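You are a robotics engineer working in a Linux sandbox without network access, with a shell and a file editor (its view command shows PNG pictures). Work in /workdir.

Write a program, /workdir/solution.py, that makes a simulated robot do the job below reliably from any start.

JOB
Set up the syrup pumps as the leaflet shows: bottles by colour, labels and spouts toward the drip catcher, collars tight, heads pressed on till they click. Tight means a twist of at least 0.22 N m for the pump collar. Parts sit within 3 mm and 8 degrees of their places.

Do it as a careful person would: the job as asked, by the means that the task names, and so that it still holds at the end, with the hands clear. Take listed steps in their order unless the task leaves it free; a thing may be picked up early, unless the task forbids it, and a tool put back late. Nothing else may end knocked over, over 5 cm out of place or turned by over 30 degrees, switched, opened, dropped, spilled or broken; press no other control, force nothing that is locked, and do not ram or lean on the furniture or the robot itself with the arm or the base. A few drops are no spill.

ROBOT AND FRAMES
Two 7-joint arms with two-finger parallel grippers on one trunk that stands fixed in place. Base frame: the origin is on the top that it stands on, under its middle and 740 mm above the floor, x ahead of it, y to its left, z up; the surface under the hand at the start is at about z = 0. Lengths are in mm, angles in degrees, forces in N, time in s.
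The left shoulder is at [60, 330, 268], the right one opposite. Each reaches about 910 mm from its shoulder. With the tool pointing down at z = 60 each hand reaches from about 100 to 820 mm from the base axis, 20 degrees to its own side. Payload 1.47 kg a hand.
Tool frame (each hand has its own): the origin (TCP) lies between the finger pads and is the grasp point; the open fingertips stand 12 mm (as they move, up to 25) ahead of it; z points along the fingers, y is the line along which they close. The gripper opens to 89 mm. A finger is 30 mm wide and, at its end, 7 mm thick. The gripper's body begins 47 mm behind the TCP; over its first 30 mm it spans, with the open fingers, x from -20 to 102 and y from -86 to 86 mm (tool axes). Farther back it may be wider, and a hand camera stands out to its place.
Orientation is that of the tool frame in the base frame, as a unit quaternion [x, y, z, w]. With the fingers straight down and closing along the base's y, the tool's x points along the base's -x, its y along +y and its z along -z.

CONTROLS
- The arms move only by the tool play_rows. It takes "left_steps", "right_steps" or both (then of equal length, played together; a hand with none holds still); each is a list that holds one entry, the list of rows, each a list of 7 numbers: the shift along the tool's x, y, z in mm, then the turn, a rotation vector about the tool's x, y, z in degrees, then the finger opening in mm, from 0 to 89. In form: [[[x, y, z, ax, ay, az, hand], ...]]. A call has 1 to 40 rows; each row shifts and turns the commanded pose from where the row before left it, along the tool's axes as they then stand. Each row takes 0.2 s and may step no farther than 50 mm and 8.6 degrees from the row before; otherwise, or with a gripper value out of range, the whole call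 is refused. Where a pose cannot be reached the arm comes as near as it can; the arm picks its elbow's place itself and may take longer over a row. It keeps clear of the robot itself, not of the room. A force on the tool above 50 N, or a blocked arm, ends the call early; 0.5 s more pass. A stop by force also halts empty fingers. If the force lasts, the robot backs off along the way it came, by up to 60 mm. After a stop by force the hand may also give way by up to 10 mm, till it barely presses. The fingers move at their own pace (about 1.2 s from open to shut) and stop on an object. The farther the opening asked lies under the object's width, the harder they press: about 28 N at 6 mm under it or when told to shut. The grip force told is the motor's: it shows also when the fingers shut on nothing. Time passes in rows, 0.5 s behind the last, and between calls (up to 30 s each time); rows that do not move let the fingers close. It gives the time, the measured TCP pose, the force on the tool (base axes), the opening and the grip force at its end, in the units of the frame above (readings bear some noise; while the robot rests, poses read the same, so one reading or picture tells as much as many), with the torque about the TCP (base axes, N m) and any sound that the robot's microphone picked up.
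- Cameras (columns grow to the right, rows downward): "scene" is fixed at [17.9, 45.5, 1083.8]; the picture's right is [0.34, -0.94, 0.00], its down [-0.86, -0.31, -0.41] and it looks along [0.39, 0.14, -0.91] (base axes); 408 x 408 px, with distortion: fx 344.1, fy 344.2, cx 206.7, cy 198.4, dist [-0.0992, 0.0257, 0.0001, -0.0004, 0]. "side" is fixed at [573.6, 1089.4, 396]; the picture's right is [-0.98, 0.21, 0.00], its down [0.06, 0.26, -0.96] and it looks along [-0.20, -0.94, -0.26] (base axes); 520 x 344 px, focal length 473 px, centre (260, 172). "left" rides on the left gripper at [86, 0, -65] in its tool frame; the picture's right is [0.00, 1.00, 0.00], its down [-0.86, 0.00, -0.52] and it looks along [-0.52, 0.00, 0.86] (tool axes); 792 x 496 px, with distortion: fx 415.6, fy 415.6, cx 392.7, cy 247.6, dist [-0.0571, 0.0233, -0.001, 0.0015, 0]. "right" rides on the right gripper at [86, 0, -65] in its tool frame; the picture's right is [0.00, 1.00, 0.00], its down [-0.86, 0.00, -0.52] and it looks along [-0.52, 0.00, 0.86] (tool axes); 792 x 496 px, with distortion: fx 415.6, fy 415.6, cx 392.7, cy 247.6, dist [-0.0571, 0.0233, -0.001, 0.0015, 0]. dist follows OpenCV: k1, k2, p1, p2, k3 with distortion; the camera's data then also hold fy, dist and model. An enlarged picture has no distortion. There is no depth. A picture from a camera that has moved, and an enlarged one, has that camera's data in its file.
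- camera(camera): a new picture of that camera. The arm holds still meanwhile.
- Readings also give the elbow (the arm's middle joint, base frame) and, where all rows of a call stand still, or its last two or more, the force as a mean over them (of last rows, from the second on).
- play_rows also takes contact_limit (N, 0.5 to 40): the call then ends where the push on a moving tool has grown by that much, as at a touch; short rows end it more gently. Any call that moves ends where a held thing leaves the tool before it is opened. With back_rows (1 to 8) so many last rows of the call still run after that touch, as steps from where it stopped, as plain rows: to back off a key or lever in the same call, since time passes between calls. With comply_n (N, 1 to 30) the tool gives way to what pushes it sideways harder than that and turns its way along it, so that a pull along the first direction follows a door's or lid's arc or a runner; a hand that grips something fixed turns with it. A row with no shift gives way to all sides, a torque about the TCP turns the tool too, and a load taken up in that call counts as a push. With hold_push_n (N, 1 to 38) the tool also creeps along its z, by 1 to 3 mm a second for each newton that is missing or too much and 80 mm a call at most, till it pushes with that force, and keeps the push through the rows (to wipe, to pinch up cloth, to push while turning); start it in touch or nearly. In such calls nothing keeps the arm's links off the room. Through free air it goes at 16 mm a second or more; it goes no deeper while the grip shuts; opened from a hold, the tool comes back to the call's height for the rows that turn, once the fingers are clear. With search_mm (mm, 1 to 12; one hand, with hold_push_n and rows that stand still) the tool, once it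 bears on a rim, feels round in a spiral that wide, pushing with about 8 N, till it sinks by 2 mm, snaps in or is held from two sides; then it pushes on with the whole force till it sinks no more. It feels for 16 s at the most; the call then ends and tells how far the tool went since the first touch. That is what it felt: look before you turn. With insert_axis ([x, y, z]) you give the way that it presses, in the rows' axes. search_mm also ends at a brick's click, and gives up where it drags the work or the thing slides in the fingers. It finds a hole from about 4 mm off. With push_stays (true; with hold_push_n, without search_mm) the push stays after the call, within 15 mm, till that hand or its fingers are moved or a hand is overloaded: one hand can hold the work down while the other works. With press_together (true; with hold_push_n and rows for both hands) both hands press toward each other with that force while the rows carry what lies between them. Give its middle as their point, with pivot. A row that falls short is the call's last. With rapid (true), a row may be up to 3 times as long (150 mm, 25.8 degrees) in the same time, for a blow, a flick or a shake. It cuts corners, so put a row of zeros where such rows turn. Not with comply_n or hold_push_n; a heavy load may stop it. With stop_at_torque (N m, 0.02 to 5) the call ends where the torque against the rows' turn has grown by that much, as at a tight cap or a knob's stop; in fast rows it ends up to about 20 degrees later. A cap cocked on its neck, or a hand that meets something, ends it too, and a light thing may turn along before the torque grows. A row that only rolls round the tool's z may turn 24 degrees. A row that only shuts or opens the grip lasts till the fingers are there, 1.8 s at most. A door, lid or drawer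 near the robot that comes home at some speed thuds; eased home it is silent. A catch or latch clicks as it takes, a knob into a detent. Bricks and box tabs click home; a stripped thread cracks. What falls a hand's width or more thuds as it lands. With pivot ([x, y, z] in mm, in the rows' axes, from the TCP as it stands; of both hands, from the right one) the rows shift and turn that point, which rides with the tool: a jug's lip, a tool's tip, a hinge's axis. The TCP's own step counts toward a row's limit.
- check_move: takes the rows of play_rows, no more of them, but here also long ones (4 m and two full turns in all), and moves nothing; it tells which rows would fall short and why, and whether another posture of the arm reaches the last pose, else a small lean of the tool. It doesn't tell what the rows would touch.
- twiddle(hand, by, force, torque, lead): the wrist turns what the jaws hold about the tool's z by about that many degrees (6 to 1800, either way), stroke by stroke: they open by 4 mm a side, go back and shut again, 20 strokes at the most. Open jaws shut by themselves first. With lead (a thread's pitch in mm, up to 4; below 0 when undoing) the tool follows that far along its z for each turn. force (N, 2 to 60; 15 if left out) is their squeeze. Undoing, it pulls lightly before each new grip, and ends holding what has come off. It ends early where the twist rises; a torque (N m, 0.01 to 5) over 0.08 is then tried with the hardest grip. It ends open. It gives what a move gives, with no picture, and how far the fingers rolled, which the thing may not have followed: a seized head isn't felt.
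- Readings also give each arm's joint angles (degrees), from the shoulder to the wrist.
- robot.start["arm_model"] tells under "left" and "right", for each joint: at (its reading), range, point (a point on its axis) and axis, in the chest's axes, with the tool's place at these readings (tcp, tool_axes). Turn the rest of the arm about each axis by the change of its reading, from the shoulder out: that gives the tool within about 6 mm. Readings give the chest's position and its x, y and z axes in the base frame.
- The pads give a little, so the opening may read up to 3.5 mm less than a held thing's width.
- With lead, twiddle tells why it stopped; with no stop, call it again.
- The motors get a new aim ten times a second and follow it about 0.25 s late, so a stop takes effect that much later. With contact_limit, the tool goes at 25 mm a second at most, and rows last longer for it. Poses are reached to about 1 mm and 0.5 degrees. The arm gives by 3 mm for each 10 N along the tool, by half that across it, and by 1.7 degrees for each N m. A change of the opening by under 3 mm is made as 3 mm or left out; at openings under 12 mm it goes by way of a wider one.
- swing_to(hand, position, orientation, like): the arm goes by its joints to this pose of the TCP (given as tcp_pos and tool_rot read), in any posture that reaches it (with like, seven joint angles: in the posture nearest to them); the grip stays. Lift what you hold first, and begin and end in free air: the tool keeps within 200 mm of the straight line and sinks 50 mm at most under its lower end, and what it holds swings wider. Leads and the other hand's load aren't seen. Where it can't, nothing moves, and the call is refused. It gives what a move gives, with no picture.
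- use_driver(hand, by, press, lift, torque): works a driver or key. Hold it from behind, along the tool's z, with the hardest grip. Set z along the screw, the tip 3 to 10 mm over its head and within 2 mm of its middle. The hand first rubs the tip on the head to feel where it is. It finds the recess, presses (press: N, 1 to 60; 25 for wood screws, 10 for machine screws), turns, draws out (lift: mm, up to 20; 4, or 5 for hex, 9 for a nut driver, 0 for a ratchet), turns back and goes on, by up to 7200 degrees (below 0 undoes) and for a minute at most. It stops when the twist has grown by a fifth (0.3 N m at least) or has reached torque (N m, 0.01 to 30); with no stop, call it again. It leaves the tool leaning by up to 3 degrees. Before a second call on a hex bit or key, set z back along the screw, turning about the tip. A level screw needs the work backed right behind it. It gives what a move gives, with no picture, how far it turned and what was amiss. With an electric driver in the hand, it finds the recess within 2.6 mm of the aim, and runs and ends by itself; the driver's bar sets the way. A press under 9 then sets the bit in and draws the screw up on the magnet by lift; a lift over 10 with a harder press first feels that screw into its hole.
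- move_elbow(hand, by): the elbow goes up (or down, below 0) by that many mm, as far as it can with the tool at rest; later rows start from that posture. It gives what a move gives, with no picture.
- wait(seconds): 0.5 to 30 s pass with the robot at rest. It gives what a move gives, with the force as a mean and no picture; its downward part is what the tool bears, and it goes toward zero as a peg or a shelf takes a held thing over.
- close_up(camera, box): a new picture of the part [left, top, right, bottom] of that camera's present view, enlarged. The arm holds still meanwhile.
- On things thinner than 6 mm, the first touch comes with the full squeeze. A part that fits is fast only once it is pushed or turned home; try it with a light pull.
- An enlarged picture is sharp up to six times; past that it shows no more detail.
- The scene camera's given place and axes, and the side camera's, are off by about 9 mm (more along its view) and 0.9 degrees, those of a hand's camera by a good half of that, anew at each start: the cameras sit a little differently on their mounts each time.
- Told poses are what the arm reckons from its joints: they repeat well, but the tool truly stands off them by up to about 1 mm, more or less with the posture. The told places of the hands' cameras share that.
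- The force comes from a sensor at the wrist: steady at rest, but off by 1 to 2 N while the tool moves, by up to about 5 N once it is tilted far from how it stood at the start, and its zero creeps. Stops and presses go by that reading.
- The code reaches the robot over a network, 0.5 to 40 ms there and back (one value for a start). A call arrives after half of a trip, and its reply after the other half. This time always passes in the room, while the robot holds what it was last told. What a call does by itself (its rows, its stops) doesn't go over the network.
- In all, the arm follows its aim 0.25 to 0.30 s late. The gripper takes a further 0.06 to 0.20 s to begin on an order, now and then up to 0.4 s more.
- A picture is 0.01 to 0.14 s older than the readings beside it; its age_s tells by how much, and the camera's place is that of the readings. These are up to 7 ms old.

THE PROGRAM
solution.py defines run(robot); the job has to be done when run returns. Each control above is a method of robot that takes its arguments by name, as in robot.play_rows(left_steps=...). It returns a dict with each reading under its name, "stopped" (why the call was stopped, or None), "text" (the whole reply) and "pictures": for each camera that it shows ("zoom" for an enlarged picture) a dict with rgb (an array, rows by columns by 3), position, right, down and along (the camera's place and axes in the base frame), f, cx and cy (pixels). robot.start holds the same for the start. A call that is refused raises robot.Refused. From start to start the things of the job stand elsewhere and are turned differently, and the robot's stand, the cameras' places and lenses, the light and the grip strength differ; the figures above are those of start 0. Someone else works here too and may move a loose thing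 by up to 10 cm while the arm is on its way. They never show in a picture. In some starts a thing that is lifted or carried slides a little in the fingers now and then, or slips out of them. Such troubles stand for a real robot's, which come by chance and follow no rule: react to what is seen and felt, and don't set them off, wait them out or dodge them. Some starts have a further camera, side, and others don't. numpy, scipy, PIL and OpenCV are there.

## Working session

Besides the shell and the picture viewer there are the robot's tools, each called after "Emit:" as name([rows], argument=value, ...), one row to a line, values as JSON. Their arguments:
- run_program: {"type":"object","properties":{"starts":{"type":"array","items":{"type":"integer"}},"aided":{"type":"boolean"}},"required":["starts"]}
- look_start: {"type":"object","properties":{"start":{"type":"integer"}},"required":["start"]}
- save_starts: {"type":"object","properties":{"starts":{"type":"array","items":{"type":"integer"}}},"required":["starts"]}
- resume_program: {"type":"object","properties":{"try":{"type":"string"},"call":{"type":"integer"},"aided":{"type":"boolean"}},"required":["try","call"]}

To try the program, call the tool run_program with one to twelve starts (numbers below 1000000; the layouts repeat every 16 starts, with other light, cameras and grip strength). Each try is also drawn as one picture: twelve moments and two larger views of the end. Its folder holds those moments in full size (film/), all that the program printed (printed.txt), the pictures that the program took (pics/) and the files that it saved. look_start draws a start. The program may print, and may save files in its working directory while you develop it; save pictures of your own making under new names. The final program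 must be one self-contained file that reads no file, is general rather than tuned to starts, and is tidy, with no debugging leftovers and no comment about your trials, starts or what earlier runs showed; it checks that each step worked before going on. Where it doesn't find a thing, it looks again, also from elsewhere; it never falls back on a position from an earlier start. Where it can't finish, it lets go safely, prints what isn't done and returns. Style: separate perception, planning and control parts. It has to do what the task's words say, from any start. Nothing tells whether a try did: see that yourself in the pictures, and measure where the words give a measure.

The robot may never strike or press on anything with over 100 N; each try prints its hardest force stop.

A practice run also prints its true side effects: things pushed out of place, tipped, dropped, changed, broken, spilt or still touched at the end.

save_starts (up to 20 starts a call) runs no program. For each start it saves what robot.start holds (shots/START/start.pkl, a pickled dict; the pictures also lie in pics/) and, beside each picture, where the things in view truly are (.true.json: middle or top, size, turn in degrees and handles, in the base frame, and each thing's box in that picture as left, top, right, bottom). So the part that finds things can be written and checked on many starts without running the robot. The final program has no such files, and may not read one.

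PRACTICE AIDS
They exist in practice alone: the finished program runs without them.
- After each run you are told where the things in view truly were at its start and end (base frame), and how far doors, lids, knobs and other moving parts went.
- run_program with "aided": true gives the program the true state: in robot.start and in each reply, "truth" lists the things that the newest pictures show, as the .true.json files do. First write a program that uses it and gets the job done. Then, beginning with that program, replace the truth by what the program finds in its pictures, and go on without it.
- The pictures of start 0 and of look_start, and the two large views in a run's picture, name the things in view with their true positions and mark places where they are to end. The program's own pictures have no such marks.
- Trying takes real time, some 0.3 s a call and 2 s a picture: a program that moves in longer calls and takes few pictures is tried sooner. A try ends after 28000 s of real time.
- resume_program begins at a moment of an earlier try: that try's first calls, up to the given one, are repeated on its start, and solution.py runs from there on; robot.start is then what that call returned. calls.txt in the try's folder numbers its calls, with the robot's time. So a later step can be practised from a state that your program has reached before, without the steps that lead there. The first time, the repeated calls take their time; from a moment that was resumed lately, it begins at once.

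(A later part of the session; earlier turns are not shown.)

```bash
cd /workdir; cat src/e_plan.py
```

```text
# =============================================================================
# Planning: grasps, places to look from, and routes between them
# =============================================================================

SENSES = {"left": 1, "right": -1}
FINGERS_DOWN = twist(about_y=180)
WRIST_BEHIND, WRIST_ASIDE, ARM_LONGEST, ARM_SHORTEST = 247.0, 76.0, 638.0, 135.0
ROW_SHIFT, CARRYING_SHIFT, SWEEP_STEP, ROW_TURN = 44.0, 32.0, 30.0, 8.2


def tool_pose(point, azimuth, lean=0.0):
    """The tool with its camera looking toward the azimuth and its fingers leaning that way."""
    return upright(*point, azimuth) @ twist(about_y=-lean) @ FINGERS_DOWN


def looking_at(camera, target, azimuth, distance, lean=0.0):
    """The tool's pose that puts the target in the middle of the picture; camera is its pose in the tool's frame."""
    tool = tool_pose((0, 0, 0), azimuth, lean)
    return twist(*(target - mapped(tool @ camera, (0, 0, distance)))) @ tool


def azimuth_and_lean(tool):
    """The tool's turn about the upright, and the rotation vector that then tips it."""
    axis = np.cross(-UP, tool[:3, 2])
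    lean = unit(axis) * np.degrees(np.arctan2(length(axis), -tool[2, 2]))
    return yaw_of(twist(0, 0, 0, *-lean) @ tool @ FINGERS_DOWN), lean


def wrist_of(side, tool):
    return tool[:3, 3] - WRIST_BEHIND * tool[:3, 2] - SHOULDERS[side]


def stretch(side, tool):
    """The distance from the shoulder to the wrist joint."""
    wrist = wrist_of(side, tool)
    return length(wrist - WRIST_ASIDE * unit(wrist - tool[:3, 2] * (wrist @ tool[:3, 2])))


def roll_of(side, tool):
    """The last joint's angle, counted so that the ends of its range lie near 0 and 360."""
    outward = direction(heading(wrist_of(side, tool))) @ tool[:3, :3]
    return np.degrees(np.arctan2(outward[1], -outward[0])) * -1 % 360


def in_reach(side, tool, spare_roll=11.0):
    return (ARM_SHORTEST < stretch(side, tool) < ARM_LONGEST
            and spare_roll < roll_of(side, tool) < 360 - spare_roll)


def robot_in_the_way(side):
    """The parts of the robot from which a hand has to keep away."""
    return [*TRUNK, *(Thing("arm", KEPT_FROM_OWN_FOOT if other == side else KEPT_FROM_OTHER_ARM, upright(*shoulder[:2]))
                      for other, shoulder in SHOULDERS.items())]


def highest(side, tool, wanted):
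    """The wanted height for this pose, or the nearest lower one that the arm reaches."""
    return next((z for z in np.arange(wanted, 30.0, -5.0)
                 if stretch(side, raised(tool, z - tool[2, 3])) < ARM_LONGEST), min(wanted, 30.0))


def fan(radius, turn, lean, bearings):
    """Poses round the left shoulder, above all things, from which the camera takes in the table."""
    return [tool_pose((*(SHOULDERS["left"] + radius * direction(bearing))[:2], 350.0), bearing + turn, lean)
            for bearing in bearings]


SURVEYS = (fan(470, -45, 5, (-5, 25, 55)) + fan(470, -90, -18, range(48, -81, -16))
           + fan(300, 90, -18, range(-80, 49, 32)),
           fan(500, 60, -8, range(56, -73, -21)) + fan(340, -90, -10, range(-100, 81, 30)))

GRIPPERS = {}


def gripper(opening):
    opening = int(round(opening))
    if opening not in GRIPPERS:
        GRIPPERS[opening] = Shape(finger_solids(opening) + PALM + CAMERA_MOUNT)
    return GRIPPERS[opening]


def gap(mover, others, enough):
    """The least distance from a thing to the others, counted up to enough."""
    least, middle = enough, mover.middle
    for other in others:
        if other.distance(middle[None])[0] - mover.shape.radius > least:
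            continue
        pair = (mover, other) if other.shape.radius > 110 else (other, mover)
        points = mapped(pair[0].pose, pair[0].shape.points)
        points = points[length(points - pair[1].middle, axis=1) < pair[1].shape.radius + least]
        if len(points):
            least = min(least, pair[1].distance(points).min())
    return least


def clearance(tools, opening, others, load=None, enough=30.0):
    """The least gap of the gripper, and of a load posed in the tool's frame, over these poses."""
    least = enough
    for tool in tools:
        least = gap(Thing("gripper", gripper(opening), tool), others, least)
        if load is not None:
            carried = load.at(tool @ load.pose)
            least = gap(carried, others, least)
        if least < -5:
            break
    return least


def vantages(side, camera, points, azimuth, distance, lean, others):
    """Free poses near the one described from which the camera sees the points, the nearest first."""
    for turn, farther, more in sorted(itertools.product((0, -20, 20, -40, 40), (0, 50, -40, 100), (0, -15, 15, -30)),
                                      key=lambda change: length(np.divide(change, (20, 50, 15)))):
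        tool = looking_at(camera, points.mean(0), azimuth + turn, distance + farther, lean + more)
        if in_reach(side, tool) and clearance([tool], 89, others) >= 25:
            hidden = np.any([hidden_by(thing, points, (tool @ camera)[:3, 3]) for thing in others], axis=0)
            if hidden.mean() < 0.1:
                yield tool


def line(start, goal, shift=ROW_SHIFT, turn=ROW_TURN):
    """Poses, a row apart, straight from the start to the goal."""
    step = untwist(inverse(start) @ goal)
    count = max(1, int(np.ceil(max(length(step[:3]) / shift, length(step[3:]) / turn))))
    return [start @ twist(*step * (index + 1) / count) for index in range(count)]


def sweep(side, start, goal, bulge, timing):
    """Poses at z = 0 that go round the shoulder from under the start to under the goal.

    The hand turns during the part of the way that timing gives, in the sense that keeps its last joint in range.
    """
    shoulder = SHOULDERS[side][:2]
    ends = [pose[:2, 3] - shoulder for pose in (start, goal)]
    radii, bearing = [length(end) for end in ends], heading(ends[0])
    swing = heading(ends[1]) - bearing
    (azimuth, lean), (last_azimuth, last_lean) = azimuth_and_lean(start), azimuth_and_lean(goal)
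    turn = roll_of(side, goal) - roll_of(side, start) + swing
    turn += wrapped(last_azimuth - azimuth - turn)
    way = abs(np.radians(swing)) * max(radii) + abs(radii[1] - radii[0]) + 2 * abs(bulge)
    turning = np.hypot(turn, length(last_lean - lean)) / (timing[1] - timing[0])
    poses = []
    for share in np.linspace(0, 1, int(max(way / SWEEP_STEP, turning / (ROW_TURN - 0.4))) + 2):
        turned = np.clip((share - timing[0]) / (timing[1] - timing[0]), 0, 1)
        radius = radii[0] + share * (radii[1] - radii[0]) + bulge * np.sin(np.pi * share)
        pose = twist(0, 0, 0, *(lean + turned * (last_lean - lean))) @ tool_pose((0, 0, 0), azimuth + turned * turn)
        pose[:2, 3] = shoulder + radius * direction(bearing + share * swing)[:2]
        poses.append(pose)
    return poses


def over_things(side, level, first_z, last_z, cruising_z, is_clear):
    """The level poses, raised to the cruising height and over what is in the way; None if the arm is too short."""
    gone = np.cumsum([0, *itertools.starmap(apart, itertools.pairwise(level))])
    left, heights = gone[-1] - gone, []
    wanted = np.max([np.minimum(cruising_z, np.minimum(first_z + gone, last_z + left)),
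                     first_z - gone, last_z - 2 * left], axis=0)
    for pose, z in zip(level, wanted):
        top = highest(side, pose, 560.0)
        heights.append(next((z for z in np.arange(min(z, top), top + 1, 15) if is_clear(raised(pose, z))), None))
        if heights[-1] is None:
            return None
    ramps = np.max(heights - 2 * np.maximum(abs(gone - gone[:, None]) - SWEEP_STEP / 2, 0), axis=1)
    return [raised(pose, highest(side, pose, z)) for pose, z in zip(level, ramps)]


def routes(side, start, goal, opening, others, load=None):
    """Ways from pose to pose that keep clear of the others, the roomy and plain ones first.

    An empty hand goes high; a load goes low, so that it has not far to fall.
    """
    spare_roll = min(11.0, *(abs(wrapped(roll_of(side, end))) for end in (start, goal))) - 3
    ends = [(end, clearance([end], opening, others, load)) for end in (start, goal)]
    hanging = max(24.0, -(load.points @ start[2, :3]).min()) if load else 24.0
    pace = CARRYING_SHIFT if load else ROW_SHIFT

    def keeps(pose, margin):
        margin = min(margin, *(end_gap - 1 + 0.1 * apart(pose, end) for end, end_gap in ends))
        return clearance([pose], opening, others, load, margin) >= margin

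    for margin, timing, bulge, over in itertools.product(
            (22.0, 8.0) if ends[1][1] > 0 else (), ((0, 1), (0.5, 1), (0, 0.5)), (0, -70, 70, 140, -140, -220),
            (40,) if load else (165, 60)):
        corners = over_things(side, sweep(side, start, goal, bulge, timing), start[2, 3], goal[2, 3], hanging + over,
                              lambda pose: keeps(pose, margin))
        if corners:
            poses = [pose for first, second in itertools.pairwise([start, *corners, goal])
                     if not np.allclose(first, second, atol=1e-3) for pose in line(first, second, pace)] or [goal]
            if (all(in_reach(side, pose, spare_roll) for pose in poses[:-1] if apart(pose, start) > 1)
                    and all(keeps(pose, 0.6 * margin if margin > 10 else margin - 3) for pose in poses)):
                yield poses


def round_shoulder(side, bearing, radius, z, roll):
    return tool_pose((*(SHOULDERS[side] + radius * direction(bearing))[:2], z), bearing + roll)


def home(side, roll=180.0):
    """A pose in free air, far from the wall."""
    return round_shoulder(side, {"left": 40, "right": 60}[side], 400, 400, roll)


# From home to where an arm is out of the other's way; the right one folds to pass the wall.
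PARKING = {"left": [round_shoulder("left", 135, 490, 420, 180)],
           "right": [round_shoulder("right", bearing, radius, z, 270)
                     for bearing, radius, z in ((50, 165, 380), (-125, 165, 380), (-125, 490, 420))]}


ANY_TURN = tuple(range(0, 360, 15))
ANY_LEAN = (0, -12, 12, -24, 24, -34, 34)


@dataclass(frozen=True)
class Hold:
    """How a kind of part is taken."""
    width: float            # between the pads
    tips_z: float           # height on the part down to which the fingertips reach
    spare: float            # the opening exceeds the width by this on the way in
    squeeze: float          # and lies under it by this to hold
    lift: float             # how far the part is drawn out
    hover: float            # how far above its place it is brought
    alike: tuple            # turns of the part that come to the same
    turns: tuple = ANY_TURN             # of the tool against the part
    leans: tuple = ANY_LEAN
    shifts: tuple = ((0, 0),)           # along the part's x and z

    @property
    def round(self):
        return self.alike == ANY_TURN

    def grasps(self):
        """The tool's poses in the part's frame, each with a cost for being less sure than the plain one."""
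        for (along, higher), lean, turn in itertools.product(self.shifts, self.leans, self.turns):
            lower_corner = 6 * np.cos(np.radians(lean)) + 15 * np.sin(np.radians(abs(lean)))
            pinch = tool_pose((along, 0, self.tips_z + higher + max(6.0, lower_corner - 3)), turn, lean)
            yield (pinch @ twist(z=6 - fingertips_ahead(self.width)),
                   0.3 * abs(lean) + 0.025 * lean ** 2 + 0.15 * abs(along) + higher)


HOLDS = {
    "catcher": Hold(50, CATCHER_TOP - 6, 16, 9, 40, 32, (0, 180), (0, 180), shifts=((0, 0), (-70, 0), (70, 0))),
    "bottle": Hold(50, 68, 20, 9, 40, 36, (0,), FACES, shifts=((0, 0), (0, 6), (0, 20))),
    "body": Hold(10, 131, 22, 10, 128, 125, ANY_TURN, leans=ANY_LEAN[:5]),
    "collar": Hold(36.5, 4, 16, 9, 40, 72, ANY_TURN),
    "spring": Hold(20.5, 5, 16, 4, 40, 52, ANY_TURN),
    "head": Hold(32, 6, 16, 9, 40, 32, (0,), (90, 270, 60, 120, 240, 300)),
}
TALL = ("bottle", "body")
APPROACH, RETREAT = 75.0, 60.0


def drawn_out(name, tool, by):
    """The tool moved back from a grasp: upward with tall parts, else along its own axis."""
    return raised(tool, by) if name in TALL else tool @ twist(z=-by)


@dataclass
class Plan:
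    """A way to move a part: the arm, the grasp in the part's frame, and the part's pose at the end."""
    part: Thing
    side: str
    held: np.ndarray
    place: np.ndarray
    pocket: int             # None if the place is on the table
    cost: float

    @property
    def grasp(self):
        return self.part.pose @ self.held


def tightness(gap_left):
    return 60 * np.exp(-gap_left / 5)


def pick_cost(side, part, tool, others):
    """What it costs to take the part with the tool at this pose; None if that can't be done."""
    hold = HOLDS[part.name]
    way = [drawn_out(part.name, tool, by) for by in (0, 25, 50, max(hold.lift, APPROACH))]
    if not all(in_reach(side, pose) for pose in (way[0], way[-1])):
        return None
    kept = clearance(way, hold.width + hold.spare, others, enough=25.0)
    if kept < 1 or gap(Thing("palm", gripper(hold.width + hold.spare), tool), [part], 5.0) < 0:
        return None
    return tightness(kept) + 0.15 * max(stretch(side, way[-1]) - 590, 0) + 0.01 * abs(roll_of(side, tool) - 180)


def place_cost(side, hold, tool, others):
    """What it costs to let a part go with the tool at this pose; None if that can't be done."""
    way = [raised(tool, by) for by in (0, 30, max(hold.hover, RETREAT))]
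    if not all(in_reach(side, pose, 14.0) for pose in (way[0], way[-1])):
        return None
    kept = clearance(way, hold.width + 10, others, enough=20.0)
    if kept < 1:
        return None
    return tightness(kept) + 0.15 * max(stretch(side, way[-1]) - 570, 0) + 0.1 * max(260 - stretch(side, tool), 0)


def plans(side, parts, place, pocket, others, passed=()):
    """The ways to take one of the parts to the place, best first. There the hand may come near the passed things."""
    hold, found, ends = HOLDS[parts[0].name], [], {}
    around = [other for other in others if other not in (*passed, *parts)]
    for part, (held, doubt) in itertools.product(parts, hold.grasps()):
        tool, ways = part.pose @ held, []
        if (pick := pick_cost(side, part, tool, [other for other in others if other is not part])) is None:
            continue
        for spin in turns(*hold.alike):
            key, end = tuple(np.round(spin @ held, 2).ravel()), place @ spin @ held
            if key not in ends:
                ends[key] = place_cost(side, hold, end, around)
            if ends[key] is not None:
                cost = doubt + pick + ends[key] + 0.02 * abs(roll_of(side, end) - roll_of(side, tool))
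                ways.append(Plan(part, side, held, place @ spin, pocket, cost))
        found += sorted(ways, key=lambda plan: plan.cost)[:1]
    return sorted(found, key=lambda plan: plan.cost)


def way_of(plan, start, others):
    """The legs of the tool's whole way for a plan, or None if one of them has no clear route."""
    hold, tool = HOLDS[plan.part.name], plan.grasp
    load, lifted, end = plan.part.at(inverse(plan.held)), drawn_out(plan.part.name, tool, hold.lift), plan.place @ plan.held
    there = next(routes(plan.side, start, drawn_out(load.name, tool, APPROACH), hold.width + hold.spare, others), None)
    carry = there and next(routes(plan.side, lifted, raised(end, hold.hover), hold.width,
                                  [other for other in others if other is not plan.part], load), None)
    return carry and [there, [tool], [lifted], carry, [end], [raised(end, RETREAT)]]


def spare_places(part, others, most=6):
    """Open places on the table where a part can wait: amid the other things, and handy for both arms."""
    middles = np.array([thing.middle[:2] for thing in others if thing.name != "wall"], np.float32)
    hull, spots = cv2.convexHull(middles), lattice(range(100, 600, 25), range(-200, 700, 25), [20])
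    spots = spots[[cv2.pointPolygonTest(hull, tuple(spot[:2]), True) > 0 for spot in spots]]
    room = np.min([other.distance(spots) for other in others if other is not part], axis=0)
    room -= length(part.shape.points[:, :2], axis=1).max()
    reaches = np.array([length(spots[:, :2] - shoulder[:2], axis=1) for shoulder in SHOULDERS.values()])
    worth = np.minimum(room, 90) - 0.3 * np.maximum(abs(reaches[0] - 400) - 120, 0) - 0.05 * reaches[1]
    found = []
    for index in np.argsort(-worth):
        place = upright(*spots[index, :2])
        if room[index] > 15 and len(found) < most and all(apart(place, other) > 70 for other in found):
            found.append(place)
    return found


def stances(point, stroke, opening, others):
    """The left hand's upright poses at the point with room to roll back by the stroke, the best first."""
    costs = {}
    for azimuth in ANY_TURN:
        tools = [tool_pose(point, azimuth - turned) for turned in spaced(-10, stroke + 10, 22)]
        if all(in_reach("left", tool, 30.0) for tool in tools) and (kept := clearance(tools, opening, others)) > 1:
            costs[azimuth] = tightness(kept) + 0.01 * abs(roll_of("left", tools[0]) - stroke / 2 - 190)
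    return [tool_pose(point, azimuth) for azimuth in sorted(costs, key=costs.get)]
```

```bash
cd /workdir; cat src/f_control.py src/g_job.py
```

```text
# =============================================================================
# Control: one hand with its camera
# =============================================================================

class Setback(Exception):
    """A step did not come off."""


class Hand:
    """Moves one arm. Rows add to the commanded pose, so that pose is kept here as the aim."""

    def __init__(self, robot, side):
        self.robot, self.side, self.mount = robot, side, Mount()
        self._read(robot.start)
        self.aim, self.asked = self.pose, float(np.clip(self.opening, 0, 89))
        picture = robot.start["pictures"][side]
        self.camera, self.lens = inverse(self.pose) @ camera_pose(picture), picture

    def _reading(self, name):
        return np.array(self.reply[f"{self.side}_{name}"], float)

    def _read(self, reply):
        self.reply, self.pose = reply, np.eye(4)
        self.pose[:3, :3] = Rotation.from_quat(self._reading("tool_rot")).as_matrix()
        self.pose[:3, 3] = self._reading("tcp_pos")

    @property
    def opening(self):
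        return float(self._reading("opening"))

    @property
    def force(self):
        return self._reading("ft_force")

    @property
    def torque(self):
        return self._reading("ft_torque")

    def _rows(self, poses, start):
        return [[*map(float, untwist(inverse(first) @ second)), self.asked]
                for first, second in itertools.pairwise([start, *poses])]

    def _play(self, rows, **options):
        self._read(self.robot.play_rows(**{f"{self.side}_steps": [rows]}, **options))
        LOG(self, rows, options)
        return self.reply["stopped"]

    @property
    def fell_short(self):
        return any("out of reach" in key for key in self.reply)

    @property
    def heard(self):
        return str(self.reply.get("heard") or "")

    @property
    def grips(self):
        return self._reading("gripper_force") > 4 and self.opening > 3

    @property
    def contorted(self):
        """Whether the arm has drifted far from the plain posture in which the plans take it to be."""
        joints = self._reading("joint angles")
        return abs(joints[2]) > 50 or abs(180 + joints[6] * SENSES[self.side] - roll_of(self.side, self.pose)) > 60

    def can_follow(self, *legs):
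        """Asks the robot whether the arm gets through these lists of poses, one after the other."""
        for stride in itertools.count(1):
            poses = [pose for leg in legs for pose in leg[(len(leg) - 1) % stride::stride]]
            if len(poses) <= 40:
                break
        try:
            reply = self.robot.check_move(**{f"{self.side}_steps": [self._rows(poses, self.aim)]})
        except self.robot.Refused as refusal:
            NOTE("check refused", refusal)
            return False
        CHECKED(self, reply, poses)
        return "every row is in reach" in reply["text"]

    def follow(self, poses, **options):
        """Goes through the poses, one to a row, and rests. Returns why it was stopped, or None."""
        poses = list(poses) + ([] if options else [poses[-1]])
        for first in range(0, len(poses), 40):
            part = poses[first:first + 40]
            stopped = self._play(self._rows(part, self.aim), **options)
            if stopped or self.fell_short or "hold_push_n" in options:
                self.aim = self.pose
                return stopped or ("out of reach" if self.fell_short else None)
            self.aim = part[-1]
        if not options and length(self.force) < 8:
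            self.aim = self.aim @ twist(*0.3 * untwist(inverse(self.aim) @ self.pose))
        return None

    def go(self, poses):
        """Goes through the poses in free air."""
        if stopped := self.follow(poses):
            raise Setback(f"the {self.side} arm was stopped: {stopped}")

    def move(self, goal, pace=ROW_SHIFT):
        self.go(line(self.aim, goal, pace))

    def rise(self, z, pace=15.0):
        """Goes straight up toward the height, as far as the arm gets."""
        if (by := highest(self.side, self.aim, z) - self.aim[2, 3]) > 1:
            self.follow(line(self.aim, raised(self.aim, by), pace))

    def feel(self, goal, limit, pace=4.0):
        """Goes straight toward the goal till the push has grown by the limit; tells whether it did."""
        stopped = self.follow(line(self.aim, goal, pace), contact_limit=limit)
        if stopped and "force" not in stopped:
            raise Setback(f"the {self.side} arm was stopped: {stopped}")
        return bool(stopped)

    def press(self, force, rows, shift=(0.0, 0.0), **options):
        """Pushes straight down with the force, and meanwhile shifts by so much in the level."""
        poses = [twist(*np.multiply(shift, min(1.0, (row + 1) / max(rows - 2, 1)))) @ self.aim for row in range(rows)]
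        self.follow(poses, hold_push_n=force, insert_axis=(-UP @ self.aim[:3, :3]).tolist(), **options)

    def screw(self, by, torque, lead):
        """Turns what lies between the fingers, stroke by stroke. Returns how far, and why it stopped."""
        self._read(self.robot.twiddle(hand=self.side, by=by, force=15, torque=torque, lead=lead))
        LOG(self, [], {})
        self.aim, self.asked = self.pose, self.opening
        return abs(self.reply.get("fingers rolled", 0.0)), self.reply["stopped"] or ""

    def swing(self, goal):
        """Goes by the joints to the goal, into a plain posture with the elbow up."""
        first = -heading(wrist_of(self.side, goal)) * SENSES[self.side]
        last = (roll_of(self.side, goal) - 180) * SENSES[self.side]
        try:
            self._read(self.robot.swing_to(hand=self.side, position=goal[:3, 3].tolist(),
                                           orientation=Rotation.from_matrix(goal[:3, :3]).as_quat().tolist(),
                                           like=[first, 0.0, 0.0, 100.0, 0.0, 90.0, last]))
        except self.robot.Refused as refusal:
            raise Setback(f"the {self.side} arm cannot change its posture") from refusal
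        LOG(self, [], {"swing": 1})
        self.aim = self.pose

    def set_fingers(self, opening):
        self.asked = float(np.clip(opening, 0, 89))
        self._play([[0.0] * 6 + [self.asked]])

    def view_from(self, tool):
        """What the camera would take in with the tool at this pose; the picture itself is not new."""
        view = View(self.lens, self.mount, [Thing("fingers", Shape(finger_solids(self.opening)), tool)])
        view.told = tool @ self.camera
        return view

    def fingers_in(self, views):
        """The mean of whole views, posed in the tool's frame: the fingers stand out in it, and all else fades."""
        view = View({**self.lens, "rgb": np.mean([view.rgb for view in views], axis=0)}, self.mount)
        view.told = self.camera
        return view

    def look(self, points=None, margin=12.0):
        """A new picture, enlarged around the points if they are given."""
        size = np.array(self.lens["rgb"].shape[1::-1])
        if points is None:
            picture = self.robot.camera(camera=self.side)["pictures"][self.side]
        else:
            view = self.view_from(self.pose)
            pixels = view.project(points)
            spare = margin * view.focal[0] / length(view.eye - points, axis=1).min()
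            low, high = np.clip(pixels.min(0) - spare, 0, size - 40), np.clip(pixels.max(0) + spare, 40, size)
            low, high = np.minimum(low, high - 40), np.maximum(high, low + 40)
            picture = self.robot.close_up(camera=self.side, box=[*map(int, low), *map(int, high)])["pictures"]["zoom"]
        KEEP(self, picture)
        self.pose = camera_pose(picture) @ inverse(self.camera)
        return View(picture, self.mount, self.view_from(self.pose).in_the_way)



# =============================================================================
# Control: looking, taking and carrying
# =============================================================================

ABOVE_ALL = 350.0


class Worker:
    """One arm at work among the things on the bench, while the other stays out of its way."""

    def __init__(self, robot):
        self.hand, self.idle = Hand(robot, "left"), Hand(robot, "right")
        self.bench = Bench()
        self.load = None        # the part in the fingers, posed in the tool's frame
        self.origin = None      # where it was taken from

    @property
    def carried(self):
        return self.load.at(self.hand.pose @ self.load.pose)

    def obstacles(self, *without, side=None):
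        return self.bench.things(*without) + robot_in_the_way(side or self.hand.side)

    def try_routes(self, hand, goal):
        """Goes to the goal by a clear route that the arm can follow; tells whether there was one."""
        for poses in itertools.islice(routes(hand.side, hand.aim, goal, hand.asked, self.obstacles(), self.load), 5):
            if hand.can_follow(poses):
                hand.go(poses)
                return True
        NOTE("no route", goal[:3, 3])
        return False

    def straighten(self):
        """Brings the arm back into its plain posture, in free air."""
        hand = self.hand
        goal = home(hand.side, np.clip(roll_of(hand.side, hand.aim), 60, 300))
        if not self.try_routes(hand, goal):
            hand.rise(goal[2, 3])
        if hand.pose[2, 3] > ABOVE_ALL - 10:
            hand.swing(goal)

    def reach(self, goal):
        """Goes to the goal, if need be in another posture; tells whether the arm got there."""
        if self.try_routes(self.hand, goal):
            return True
        if not self.hand.contorted:
            return False
        self.straighten()
        return self.try_routes(self.hand, goal)

    def travel(self, goal):
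        if not self.reach(goal):
            raise Setback(f"the {self.hand.side} arm has no clear way")

    def park(self):
        self.hand.asked = 20.0
        for goal in PARKING[self.hand.side]:
            self.travel(goal)
        self.hand, self.idle = self.idle, self.hand

    def make_room(self):
        """Lifts both hands above all things, and takes the right arm out of the way."""
        for hand in (self.hand, self.idle):
            hand.rise(ABOVE_ALL)
        self.hand, self.idle = self.idle, self.hand
        self.park()

    def use(self, side):
        """Makes this arm the one at work."""
        if side != self.hand.side:
            self.travel(home(self.hand.side))
            self.park()
            for goal in [*PARKING[side][-2::-1], home(side)]:
                self.travel(goal)
        if self.hand.contorted:
            self.straighten()

    def look_at(self, points, azimuth, distance, lean=0.0, margin=15.0):
        """Goes to where the camera sees the points, and returns that view; None if it gets to no such place."""
        hand = self.hand
        hand.asked = 89.0
        for tool in itertools.islice(vantages(hand.side, hand.camera, points, azimuth, distance, lean,
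                                              self.obstacles()), 3):
            if self.reach(tool):
                return hand.look(points, margin)
        return None

    def calibrate(self, fingers):
        """Looks at the caddy from all sides to learn how the camera sits; returns the views."""
        mount, caddy = self.hand.mount, self.bench.caddy
        inward = heading(SHOULDERS[self.hand.side] - caddy.middle)
        top = mapped(caddy.pose, lattice((-130, 0, 130), (-72, 0, 72), [CADDY_TOP + 1]))
        views = [self.look_at(top, inward + turn, distance, lean, 30.0) for turn, distance, lean
                 in ((125, 400, 0), (65, 300, -20), (0, 430, 10), (0, 260, 0), (-65, 420, -20), (-125, 300, 0))]
        views, before = [view for view in views if view], mount.error
        match = calibrate(mount, views, caddy, 4.0, self.bench.things(caddy), fingers)
        NOTE("calibrated", mount.error, match, len(views))
        if not match.good(0.72):
            mount.error = before
            raise Setback("the caddy does not show clearly")
        self.bench.move_station(upright(*match.pose[:2, 3], 0, yaw_of(match.pose)))
        return views

    def read_tags(self, views):
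        """Which colour goes into which pocket; where the tags do not show, the leaflet's order stands."""
        caddy, others = self.bench.caddy, self.bench.things(self.bench.caddy)
        view = self.look_at(mapped(caddy.pose, np.vstack(TAGS) - (0, 1, 0)), yaw_of(caddy.pose) + 90, 280)
        self.bench.colours = pocket_colours(caddy, [view] if view else views, others) or LEAFLET_COLOURS

    def read_label(self, bottle, views):
        """Turns the bottle's frame so that its -y side is the labelled one."""
        others, views = self.bench.things(bottle), list(views)
        faces = labelled_faces(bottle, views, others)
        for turn in FACES:
            if label_turn(faces) is None and (turn not in faces or len(faces) == len(FACES)):
                side = bottle.pose @ twist(about_z=turn)
                if view := self.look_at(mapped(side, LABEL_PATCHES.reshape(-1, 3) - (0, 1, 0)), yaw_of(side) + 90, 230,
                                        margin=45.0):
                    views.append(view)
                    faces = labelled_faces(bottle, views, others)
        if (turn := label_turn(faces)) is None:
            raise Setback(f"the {bottle.colour} bottle's label does not show")
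        bottle.pose = bottle.pose @ twist(about_z=turn)

    def survey(self):
        """Looks over the whole table, and again from elsewhere while anything is missing."""
        bench, views, first = self.bench, [], self.bench.colours is None
        self.use("left")
        self.hand.asked = 89.0
        for poses in SURVEYS:
            views += [self.hand.look() for tool in poses if self.reach(tool)]
            if found := bench.find_caddy(views) if first else bench.find_station(views):
                bench.take_stock(views)
                if not bench.missing():
                    break
        if not found:
            raise Setback("the caddy does not show")
        if first:
            self.read_tags(views + self.calibrate(self.hand.fingers_in(views)))
        for bottle in [part for part in bench.loose if part.name == "bottle"]:
            self.read_label(bottle, views)

    def sight(self, thing, spread, view=None, guesses=turns(0)):
        """The thing's match from where the hand is, near the pose at which it is expected."""
        view = view or self.hand.look(thing.points, 6 + max(spread[:3]))
        others = self.bench.things(thing) + ([self.carried] if self.load else [])
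        match = max((fit(thing.at(thing.pose @ guess), [view], spread, others=others) for guess in guesses),
                    key=lambda match: match.share)
        NOTE("sight", thing.name, match, untwist(inverse(thing.pose) @ match.pose))
        return match

    def check_load(self, view=None):
        """Makes sure that the part is still in the fingers, and finds how it sits there."""
        hand, name = self.hand, self.load.name
        if not hand.grips or abs(hand.opening - HOLDS[name].width) > 4:
            raise Setback(f"the {name} is not in the fingers")
        if not hand.mount.known:
            return
        view = view or hand.look(self.carried.points, 10)
        pinch = hand.pose @ twist(z=fingertips_ahead(hand.opening) - 6)
        match = fit(self.carried, [view], (2, 0, 0, 0, 0, 0), (0, 0.5, 0.3, 0.3, 0.7, 0.3), axes=pinch)
        NOTE("in hand", name, match, untwist(inverse(pinch) @ match.pose @ inverse(self.carried.pose) @ pinch), TRUE(name, self.carried.middle))
        for sunk in (3, 13, 23):
            if match.good(0.9 if sunk < 10 else 0.7):
                break
            slid = fit(self.carried.at(raised(self.carried.pose, -sunk)), [view], (4, 0, 6, 0, 6, 0),
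                       (0, 0.5, 0, 0.5, 0, 0.5), axes=pinch)
            NOTE("slid" if slid.share > match.share + 0.1 else "no slide", name, slid, untwist(inverse(pinch) @ slid.pose @ inverse(self.carried.pose) @ pinch))
            match = slid if slid.share > match.share + 0.1 else match
        if not match.good(0.35, 10):
            raise Setback(f"the {name} does not sit in the fingers as it should")
        self.load.pose = inverse(hand.pose) @ match.pose

    def take(self, plan):
        hand, part, hold = self.hand, plan.part, HOLDS[plan.part.name]
        hand.asked = hold.width + hold.spare
        self.travel(drawn_out(part.name, plan.grasp, APPROACH))
        if hand.mount.known:
            match = self.sight(part, (3.5, 3.5, 0, 0, 0, 0 if hold.round else 4),
                               guesses=SOUGHT["catcher"].guesses if part.name == "catcher" else turns(0))
            if not match.good(0.5):
                raise Setback(f"the {part.name} is not where it was")
            part.pose = match.pose
        hand.move(drawn_out(part.name, plan.grasp, 55))
        if hand.feel(plan.grasp, 6):
            raise Setback(f"the fingers met something beside the {part.name}")
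        hand.set_fingers(hold.width - hold.squeeze)
        if not hand.grips or abs(hand.opening - hold.width) > 4:
            hand.set_fingers(hold.width + hold.spare)
            raise Setback(f"the fingers did not close on the {part.name}")
        self.load, self.origin = part.at(inverse(hand.pose) @ part.pose), part.pose
        self.load.pose[1, 3] = 0
        self.bench.loose.remove(part)
        hand.move(drawn_out(part.name, hand.aim, hold.lift), 15)
        self.check_load()

    def holding_at(self, pose):
        """The tool's pose that brings the load to this pose."""
        return pose @ inverse(self.load.pose)

    def let_go(self, along_tool):
        """Opens the fingers a little and draws the hand back."""
        hand, name = self.hand, self.load.name
        hand.set_fingers(HOLDS[name].width + (5 if name == "catcher" else 10))
        self.load = None
        hand.move(hand.aim @ twist(z=-RETREAT) if along_tool else raised(hand.aim, RETREAT), 12)

    def set_down(self, place):
        """Carries the load to a place on the table and leaves it there."""
        name = self.load.name
        self.travel(drawn_out(name, self.holding_at(place), HOLDS[name].lift))
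        self.check_load()
        self.hand.feel(drawn_out(name, self.holding_at(place), -4), 4)
        self.bench.loose.append(self.load.at(place))
        self.let_go(name not in TALL)

    def back_off(self):
        """After a setback: lifts the hand clear, and puts back what it still holds."""
        if not self.hand.grips:
            self.load = None
        self.hand.rise(self.hand.aim[2, 3] + 130)
        if self.load:
            self.set_down(self.origin)
```

```bash
cd /workdir; cat src/h_steps.py src/z_debug.py; cat build.py; cat lg.py; cat dev.py
```

```text
# =============================================================================
# The job
# =============================================================================

COLLAR_START, THREAD_PITCH, COLLAR_TORQUE = 134.0, 3.0, 0.3
HEAD_RESTS = 177.0
PLAIN_COST, DETOUR_COSTS = 24.0, {"left": 8.0, "right": 45.0}
CATCHER_WAY = ((-2, 1.5, 18, 8, 1.2), (-2, 1.5, 8.3, 8, 1.2), (0.7, 0, 8.3, 8, 1.2), (0.5, 0, 5.5, 8, 0),
               (0.3, -1, 5, 8, 0))


class Job(Worker):
    """The leaflet's steps."""

    def __init__(self, robot):
        super().__init__(robot)
        self.fastened = set()

    def direct_plans(self, parts, pocket):
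        bench, name = self.bench, parts[0].name
        passed = [bench.caddy] if name == "catcher" else bench.stack(pocket)
        return plans("left", parts, bench.place_of(name, pocket), pocket, self.obstacles(side="left"), passed)

    def detours(self, part, pocket):
        """Ways to move a part to an open place, costed together with the way on from there to its slot."""
        places = [spot @ turn for spot in spare_places(part, self.obstacles()) for turn in turns(*FACES)]
        onward = [min((plan.cost for plan in self.direct_plans([part.at(place)], pocket)), default=np.inf)
                  for place in places]
        return [replace(plan, cost=0.5 * plan.cost + onward[index] + DETOUR_COSTS[side])
                for index in np.argsort(onward)[:3] if onward[index] < np.inf for side in DETOUR_COSTS
                for plan in plans(side, [part], places[index], None, self.obstacles(side=side))[:8]]

    def first_possible(self, found):
        """The cheapest of the plans that its arm can carry out; that arm is then at work."""
        for plan in sorted(found, key=lambda plan: plan.cost):
            self.use(plan.side)
            if (legs := way_of(plan, self.hand.aim, self.obstacles())) and self.hand.can_follow(*legs):
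                NOTE("plan", plan.part, plan.side, HELD(plan), plan.pocket, plan.cost)
                return plan
            NOTE("not possible", plan.part, plan.side, HELD(plan), plan.cost, bool(legs))
        return None

    def choose(self, name):
        """The best way to fill a slot with a part of this kind, or else to move one to a better place."""
        bench = self.bench
        pockets = [slot[1] for slot in SLOTS if slot[0] == name and slot not in bench.placed]
        for pocket in pockets if name == "bottle" else pockets[:1]:
            parts = [part for part in bench.loose if part.name == name and part.colour in ("", bench.colours[pocket])]
            direct = self.direct_plans(parts, pocket)[:24] if parts else []
            if plan := self.first_possible([plan for plan in direct if plan.cost < PLAIN_COST]):
                return plan
            detours = [plan for part in parts if name != "body" for plan in self.detours(part, pocket)]
            if plan := self.first_possible([plan for plan in direct if plan.cost >= PLAIN_COST] + detours):
                return plan
        raise Setback(f"no {name} is to be seen within reach")

    def aim(self, name, pocket, place):
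        """From one picture of the load and of what it goes onto, the place as the arm must take it."""
        bench = self.bench
        below = bench.caddy if name in ("catcher", "bottle") else bench.placed["bottle" if name == "body" else "body", pocket]
        spot = mapped(place, self.load.shape.points * (1, 1, 0)) if below is bench.caddy else below.points[below.points[:, 2] > 100]
        view = self.hand.look(np.vstack([self.carried.points, spot]), 60 if below is bench.caddy else 12)
        self.check_load(view)
        match = self.sight(below, (3, 3, 0, 0, 0, 0 if below.name == "body" else 1.5), view)
        if not match.good(0.45, 15):
            raise Setback(f"the {below.name} is not where it was")
        return match.pose @ inverse(below.pose) @ place

    def lower(self, place, limit, deeper=3.0):
        """Lowers the load onto the place till it touches; returns how far above it that was."""
        self.hand.feel(self.holding_at(raised(place, -deeper)), limit, 3.0)
        NOTE("lowered", untwist(inverse(place) @ self.carried.pose), self.hand.force)
        return self.carried.pose[2, 3] - place[2, 3]

    def put_catcher(self, place):
        """The tray's back wall leaves no room for a finger, so the catcher goes in tilted, a corner first."""
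        tray = upright(*place[:3, 3], yaw_of(self.bench.caddy.pose))
        flip = twist(about_z=180 * round(yaw_of(inverse(tray) @ place) / 180))
        for step, pace in zip(CATCHER_WAY, (10, 2, 1, 1, 1)):
            self.hand.move(self.holding_at(place @ flip @ twist(*step) @ flip), pace)
        return True

    def put_bottle(self, place):
        self.hand.move(self.holding_at(raised(place, 29)), 6)
        if self.lower(place, 4) > 12:
            self.hand.press(8, 12, search_mm=3)
            return self.lower(place, 4) < 4
        return self.carried.pose[2, 3] < place[2, 3] + 4

    def put_body(self, place):
        self.hand.move(self.holding_at(raised(place, 118)), 6)
        return self.lower(place, 3) < 3

    def put_collar(self, place):
        self.hand.move(self.holding_at(raised(place, 68)), 6)
        return self.lower(raised(place, COLLAR_START - place[2, 3]), 3, 1.0) < 6.5

    def put_spring(self, place):
        self.hand.move(self.holding_at(raised(place, 49)), 6)
        return self.lower(place, 3) < 4

    def put_head(self, place):
        self.hand.move(self.holding_at(raised(place, 24)), 6)
        if self.lower(place, 3) > 16.5:
            self.hand.press(8, 12, search_mm=3)
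            NOTE("searched", untwist(inverse(place) @ self.carried.pose), self.hand.force, self.hand.reply["text"][:300])
        self.hand.press(13, 10)
        NOTE("pressed", untwist(inverse(place) @ self.carried.pose), self.hand.force)
        return self.carried.pose[2, 3] < HEAD_RESTS + 4

    def install(self, name):
        """Takes a part to its slot, puts it in and sees that it stays there."""
        plan = self.choose(name)
        hand, hover, pocket = self.hand, HOLDS[name].hover, plan.pocket
        self.take(plan)
        if pocket is None:
            self.set_down(plan.place)
            return
        self.travel(self.holding_at(raised(plan.place, hover)))
        for _ in range(3):
            place = self.aim(name, pocket, plan.place)
            if getattr(self, f"put_{name}")(place):
                break
            hand.move(self.holding_at(raised(place, hover)), 10)
        else:
            raise Setback(f"the {name} does not go in")
        self.let_go(name == "catcher")
        rests = {"collar": COLLAR_START, "head": HEAD_RESTS}.get(name, place[2, 3])
        part = plan.part.at(raised(place, rests - place[2, 3]))
        match = self.sight(part, (1.5, 1.5, 4, 0, 0, 0 if HOLDS[name].round else 3))
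        NOTE("placed", name, pocket, TRUE(name, place[:, 3]))
        self.bench.placed[name, pocket] = part

    def stand_over(self, point, stroke, opening, pocket):
        """Brings a hand above the point, upright and with room for the stroke; returns its pose at the point."""
        self.use("left")
        hand = self.hand
        hand.asked = opening
        for tool in stances(point, stroke, opening, self.obstacles(*self.bench.stack(pocket))):
            there = next(routes(hand.side, hand.aim, raised(tool, 45), opening, self.obstacles()), None)
            if there and hand.can_follow(there, [tool], line(tool, tool @ twist(about_z=stroke))):
                hand.go(there)
                return tool
        raise Setback("the hand has no room above the pump")

    def fasten_collar(self, pocket):
        """Screws the collar down till it is tight."""
        collar = self.bench.placed["collar", pocket]
        tool = self.stand_over(collar.pose[:3, 3] + UP * 32.2, 92, 54, pocket)
        hand, match = self.hand, self.sight(collar, (2.5, 2.5, 0, 0, 0, 0))
        tool[:2, 3] = match.pose[:2, 3]
        if hand.feel(tool, 6):
            raise Setback("the fingers met something beside the collar")
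        for _ in range(4):
            rolled, stopped = hand.screw(1440, COLLAR_TORQUE, THREAD_PITCH)
            if rolled < 25 and "torque asked" in stopped:
                break
        else:
            raise Setback("the collar does not come tight")
        hand.move(raised(hand.aim, RETREAT), 12)
        collar.pose[2, 3] = SEATS_Z["collar"]
        self.sight(collar, (1.5, 1.5, 4, 0, 0, 0))
        NOTE("fastened", TRUE("collar", collar.pose[:, 3]))

    def fasten_head(self, pocket):
        """Presses the head down with the shut fingertips till it clicks."""
        head = self.bench.placed["head", pocket]
        tool = self.stand_over(head.pose[:3, 3] + UP * (HEAD.height + 24), 0, 50, pocket)
        hand = self.hand
        hand.set_fingers(0)
        hand.feel(raised(tool, -6), 4, 3.0)
        while "snap" not in hand.heard and hand.force[2] < 46 and hand.pose[2, 3] > tool[2, 3] - 14:
            astray = tool[:2, 3] - hand.pose[:2, 3]
            hand.follow([twist(*0.7 * astray, -2.5 if hand.force[2] < 22 else -1.5) @ hand.aim])
        clicked = "snap" in hand.heard
        hand.move(raised(tool, 8), 4)
        hand.asked = 60.0
        hand.move(raised(tool, 45), 8)
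        head.pose[2, 3] = SEATS_Z["head"]
        self.sight(head, (1.5, 1.5, 4, 0, 0, 5))
        NOTE("fastened", TRUE("head", head.pose[:, 3]))
        if not clicked:
            raise Setback("the head does not click")

    def steps_left(self):
        """The steps still to do, in the leaflet's order, each as a method, a name and a pocket."""
        steps = []
        for slot in SLOTS:
            if slot not in self.bench.placed:
                steps.append(("install", slot[0]))
            if slot[0] in ("collar", "head") and slot not in self.fastened:
                steps.append(("fasten", *slot))
        return steps

    def fasten(self, name, pocket):
        (self.fasten_collar if name == "collar" else self.fasten_head)(pocket)
        self.fastened.add((name, pocket))

    def work(self, surveyed=False):
        tries = collections.Counter()
        while (steps := self.steps_left()) and tries[len(steps)] < 3:
            tries[len(steps)] += 1
            try:
                if not surveyed:
                    self.survey()
                    surveyed = True
                CHECKPOINT(self)
                NOTE("step", steps[0])
                getattr(self, steps[0][0])(*steps[0][1:])
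            except Setback as setback:
                print(f"Setback: {setback}.")
                NOTE("SETBACK", setback)
                surveyed = False
                self.back_off()
        self.travel(home(self.hand.side))
        NOTE("END", len(steps))
        if steps:
            print("Not done:", len(steps), steps[0])


def run(robot):
    job = Job(robot)
    job.make_room()
    job.work()


import pickle, time, traceback, copy
np.set_printoptions(precision=2, suppress=True, linewidth=200)
_log = open('log.txt', 'w', buffering=1)
def SAY(*a): print(*a, file=_log)
class Counting:
    "numbers the calls as calls.txt does"
    def __init__(s, robot, n=0): s._r, s.n, s.truth = robot, n, {}
    def __getattr__(s, name):
        a = getattr(s._r, name)
        if name in ('start', 'Refused'): return a
        def call(**kw):
            s.n += 1
            r = a(**kw); s.last = r
            return r
        return call
def LOG(hand, rows, options):
    r = hand.reply
    extra = {k: v for k, v in r.items() if not k.startswith(('left_', 'right_', 'chest', 'text', 'pictures', 'truth', 'time_s', 'left joints', 'right joints', 'stopped in', 'stops so')) and v is not None}
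    if 'stopped' in extra: extra['stopped'] = extra['stopped'].split('; the commanded')[0].replace('the force on the tool ', '').replace('stopped in ', '').replace(' (left hand)', '').replace('changed by as much as was asked', 'touch')
    SAY(f" #{hand.robot.n} {r['time_s']:.0f}s {hand.side[0]} {len(rows)}r {options or ''} at {hand.pose[:3,3]} F{hand.force} T{hand.torque} op {hand.opening}/{r[hand.side+'_gripper_force']} J{[round(a) for a in r[hand.side+'_joint angles']]} {extra or ''}")
def CHECKED(hand, reply, poses):
    if 'every row is in reach' not in reply['text']:
        import re; m = re.search(r'row (\d+)', reply['text'])
        NOTE('cannot', len(poses), poses[min(int(m[1]), len(poses)) - 1][:3, 3].round() if m else '', reply['text'][:400].replace('\n', ' '))
def KEEP(hand, picture):
    tool = camera_pose(picture) @ inverse(hand.camera)
    p = {k: v for k, v in picture.items() if k != 'rgb'}
    p.update(truth=hand.robot.last.get('truth'), reading=hand.pose, load=_JOB[0].load and (_JOB[0].load.name, _JOB[0].load.pose.copy()))
    p.update(png=cv2.imencode('.png', picture['rgb'])[1], hand=hand.side, tool=tool, mount=hand.mount.error.copy(), opening=hand.opening)
    pickle.dump(p, open(f'v{hand.robot.n:03d}.pkl', 'wb'))
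def _txt(a):
    if isinstance(a, Match): return f'[{a.pose[:3,3]} yaw {yaw_of(a.pose):.2f} tilt {tilt_of(a.pose):.1f} share {a.share:.2f} n {a.count}]'
    if isinstance(a, Thing): return f'<{a.name}{a.colour} {a.pose[:3,3].round(0)} {yaw_of(a.pose):.0f}>'
    if isinstance(a, float): return f'{a:.2f}'
    if isinstance(a, (list, tuple)): return '(' + ' '.join(map(_txt, a)) + ')'
    return str(a)
_ROBOT, _JOB = [None], [None]
def NOTE(*a): SAY(f'  v{_ROBOT[0].n}', *map(_txt, a))
def TRUE(name, near=None):
    T = [(t['centre'], t['yaw'], t['tilt'], t['foot_top_z']) for t in _ROBOT[0].last.get('truth', []) if name in t['name']]
    return T if near is None else sorted(T, key=lambda t: length(np.array(t[0][:2]) - near[:2]))[:1]
SHAPES = dict(caddy=CADDY, catcher=CATCHER, bottle=BOTTLE, body=BODY, collar=COLLAR, spring=SPRING, head=HEAD, rack=RACK, wall=WALL, leaflet=LEAFLET, jar=JAR)
def _plain(o, memo):
    if isinstance(o, Shape):
        for k, v in SHAPES.items():
            if o is v: return ('@shape', k)
    if isinstance(o, Counting): return ('@robot',)
    if isinstance(o, (list, tuple)): return type(o)(_plain(x, memo) for x in o)
    if isinstance(o, dict): return {k: _plain(v, memo) for k, v in o.items() if k not in ('pictures', 'truth', 'text', 'rgb')}
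    if globals().get(type(o).__name__) is type(o) and hasattr(o, '__dict__'):
        if id(o) in memo: return ('@ref', id(o))
        memo.add(id(o)); return ('@obj', type(o).__name__, _plain(o.__dict__, memo), id(o))
    return o
def _rich(o, memo):
    tag = o[0] if isinstance(o, tuple) and len(o) and isinstance(o[0], str) else ''
    if tag == '@shape': return SHAPES[o[1]]
    if tag == '@robot': return _ROBOT[0]
    if tag == '@ref': return memo[o[1]]
    if tag == '@obj':
        x = memo[o[3]] = object.__new__(globals()[o[1]]); x.__dict__.update(_rich(o[2], memo)); return x
    if isinstance(o, (list, tuple)): return type(o)(_rich(x, memo) for x in o)
    if isinstance(o, dict): return {k: _rich(v, memo) for k, v in o.items()}
    return o
def CHECKPOINT(job, *extra):
    n = _ROBOT[0].n
    pickle.dump(_plain(dict(n=n, job=job, extra=extra), set()), open(f'state{n:03d}.pkl', 'wb'))
    SAY('  == checkpoint', n)
def begin(robot):
    _ROBOT[0] = robot = Counting(robot); robot.last = robot.start
    if STATE is None: return Job(robot), None
    st = _rich(pickle.loads(STATE), {}); robot.n = st['n']; job = st['job']
    for h in (job.hand, job.idle): h.lens['rgb'] = np.zeros((496, 792, 3), np.uint8)
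    for k, v in Job(robot).__dict__.items() if 'left' in robot.start.get('pictures', {}) and 'right' in robot.start.get('pictures', {}) else (): job.__dict__.setdefault(k, v)
    return job, st['extra']
def run(robot):
    job, extra = begin(robot); _JOB[0] = job
    try:
        if extra is None: job.make_room()
        job.work(extra is not None)
    except Exception:
        SAY(traceback.format_exc()); raise
def HELD(plan): return f't{azimuth_and_lean(plan.held)[0]:.0f} l{180-tilt_of(plan.held):.0f} {plan.held[:3,3].round()}'
"build.py [dev main.py [state.pkl]] : concatenates src into solution.py; without arguments the debug hooks are stripped"
import sys,glob,re,base64
parts=[open(f).read().rstrip('\n')+'\n' for f in sorted(glob.glob('/workdir/src/[a-h]_*.py'))]
text=''.join(parts)
if len(sys.argv)>1:
    text+=open('/workdir/src/z_debug.py').read()
    st=[a for a in sys.argv[2:] if a.endswith('.pkl')]
    text+='\nSTATE=%r\n'%(open(st[0],'rb').read() if st else None)
    text+=''.join(open(a).read() for a in sys.argv[2:] if a.endswith('.py'))
else:
    text=''.join(l for l in text.splitlines(True) if not re.match(r'\s*(LOG|KEEP|NOTE|CHECKPOINT|CHECKED)\(',l))
open('/workdir/solution.py','w').write(text)
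compile(text,'solution.py','exec'); print(len(text.splitlines()),'lines')
"lg.py RUN START [from [to]] [-a]: a run's log, without routes"
import sys,glob,re
a=[x for x in sys.argv[1:] if not x.startswith('-')]; f=glob.glob(f'/workdir/runs/{int(a[0]):03d}_start{a[1]}/log.txt')[0]
lo=int(a[2]) if len(a)>2 else 0; hi=int(a[3]) if len(a)>3 else 1e9; n=0
for l in open(f):
    m=re.match(r'\s*[#v](\d+)',l); n=int(m[1]) if m else n
    if not lo<=n<=hi or 'checkpoint' in l and '-c' not in sys.argv: continue
    if ' route ' in l and '-r' not in sys.argv: continue
    if l.startswith(' #') and '-a' not in sys.argv and not re.search('stopped|heard|reach|left the',l): continue
    l=re.sub(r'\s+',' ',l).replace('np.float64','').replace('[ ','[').replace(' ]',']')
    l=re.sub(r'(?<![\d.])(-?)0\.(\d)',r'\1.\2',l); l=re.sub(r'(\d\d\d\.\d)\d',r'\1',l); l=re.sub(r'-?0\.(?=[ \]])','0',l).replace(' tilt .0','').replace(' share ',' s')
    print(l.strip()[:250])
"offline helpers: loads the source parts into one namespace"
import glob,pickle,time,sys
def NOTE(*a): print(*[x.round(2) if hasattr(x,'round') else x for x in a])
for f in sorted(glob.glob('/workdir/src/[a-h]_*.py')): exec(compile(open(f).read(),f,'exec'))
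from mont import mont
def L(f): return pickle.load(open(f,'rb'))
def draw(view,things,others=(),gamma=.7):
    im=(255*(view.rgb[...,::-1]/255)**gamma).astype(np.uint8).copy()
    for t in things:
        o=Outline(view,t,[x for x in others if x is not t])
        if not len(o): continue
        off,cl=o.nearest_edges(max(1.2,.5*o.scale))
        for u,c in zip(o.pixels,cl): cv2.circle(im,tuple((u*16).astype(int)),16,(0,255,255) if c>CLEAR_EDGE else (255,0,255),-1,cv2.LINE_AA,4)
    return im
def show(m): return f'{m.pose[:3,3].round(2)} yaw {yaw_of(m.pose):.2f} tilt {tilt_of(m.pose):.2f} share {m.share:.2f} n {m.count}'
def V(f,mount=None):
    p=L(f); p['rgb']=cv2.imdecode(p['png'],1)
    v=View(p,mount or Mount(p['mount']),[Thing('fingers',Shape(finger_solids(p['opening'])),p['tool'])]); v.tool=p['tool']; v.hand=p['hand']; return v
def pics(run,nums,cols=2,scale=1.,gamma=.8):
    d=RUN(run); ims=[]
    for n in nums:
        im=(255*(V(f'{d}/v{n:03d}.pkl').rgb[...,::-1]/255)**gamma).astype(np.uint8).copy(); cv2.putText(im,str(n),(5,28),0,1,(0,255,255),2); ims.append(im)
    mont(ims,'/workdir/v/m.png',cols,scale)

def RUN(run): return glob.glob(f'/workdir/runs/{run:03d}_*')[0] if isinstance(run,int) else f'/workdir/runs/{run[0]:03d}_start{run[1]}'
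def nums(run): return sorted(int(f.split('/v')[-1][:-4]) for f in glob.glob(RUN(run)+'/v*.pkl'))
np.set_printoptions(precision=1,suppress=True,linewidth=200)
def load(st,r=None):
    r=r or (19 if st in (0,2,9,13) else 20)
    run=(r,st); ns=nums(run); d=RUN(run)
    txt=[l for l in open(d+'/log.txt') if 'calibrated' in l][0]; err=np.array(txt.split('[')[1].split(']')[0].split(),float)
    m=Mount(err); return [V(f'{d}/v{n:03d}.pkl',m) for n in ns],L(d+'/truth.pkl')
```

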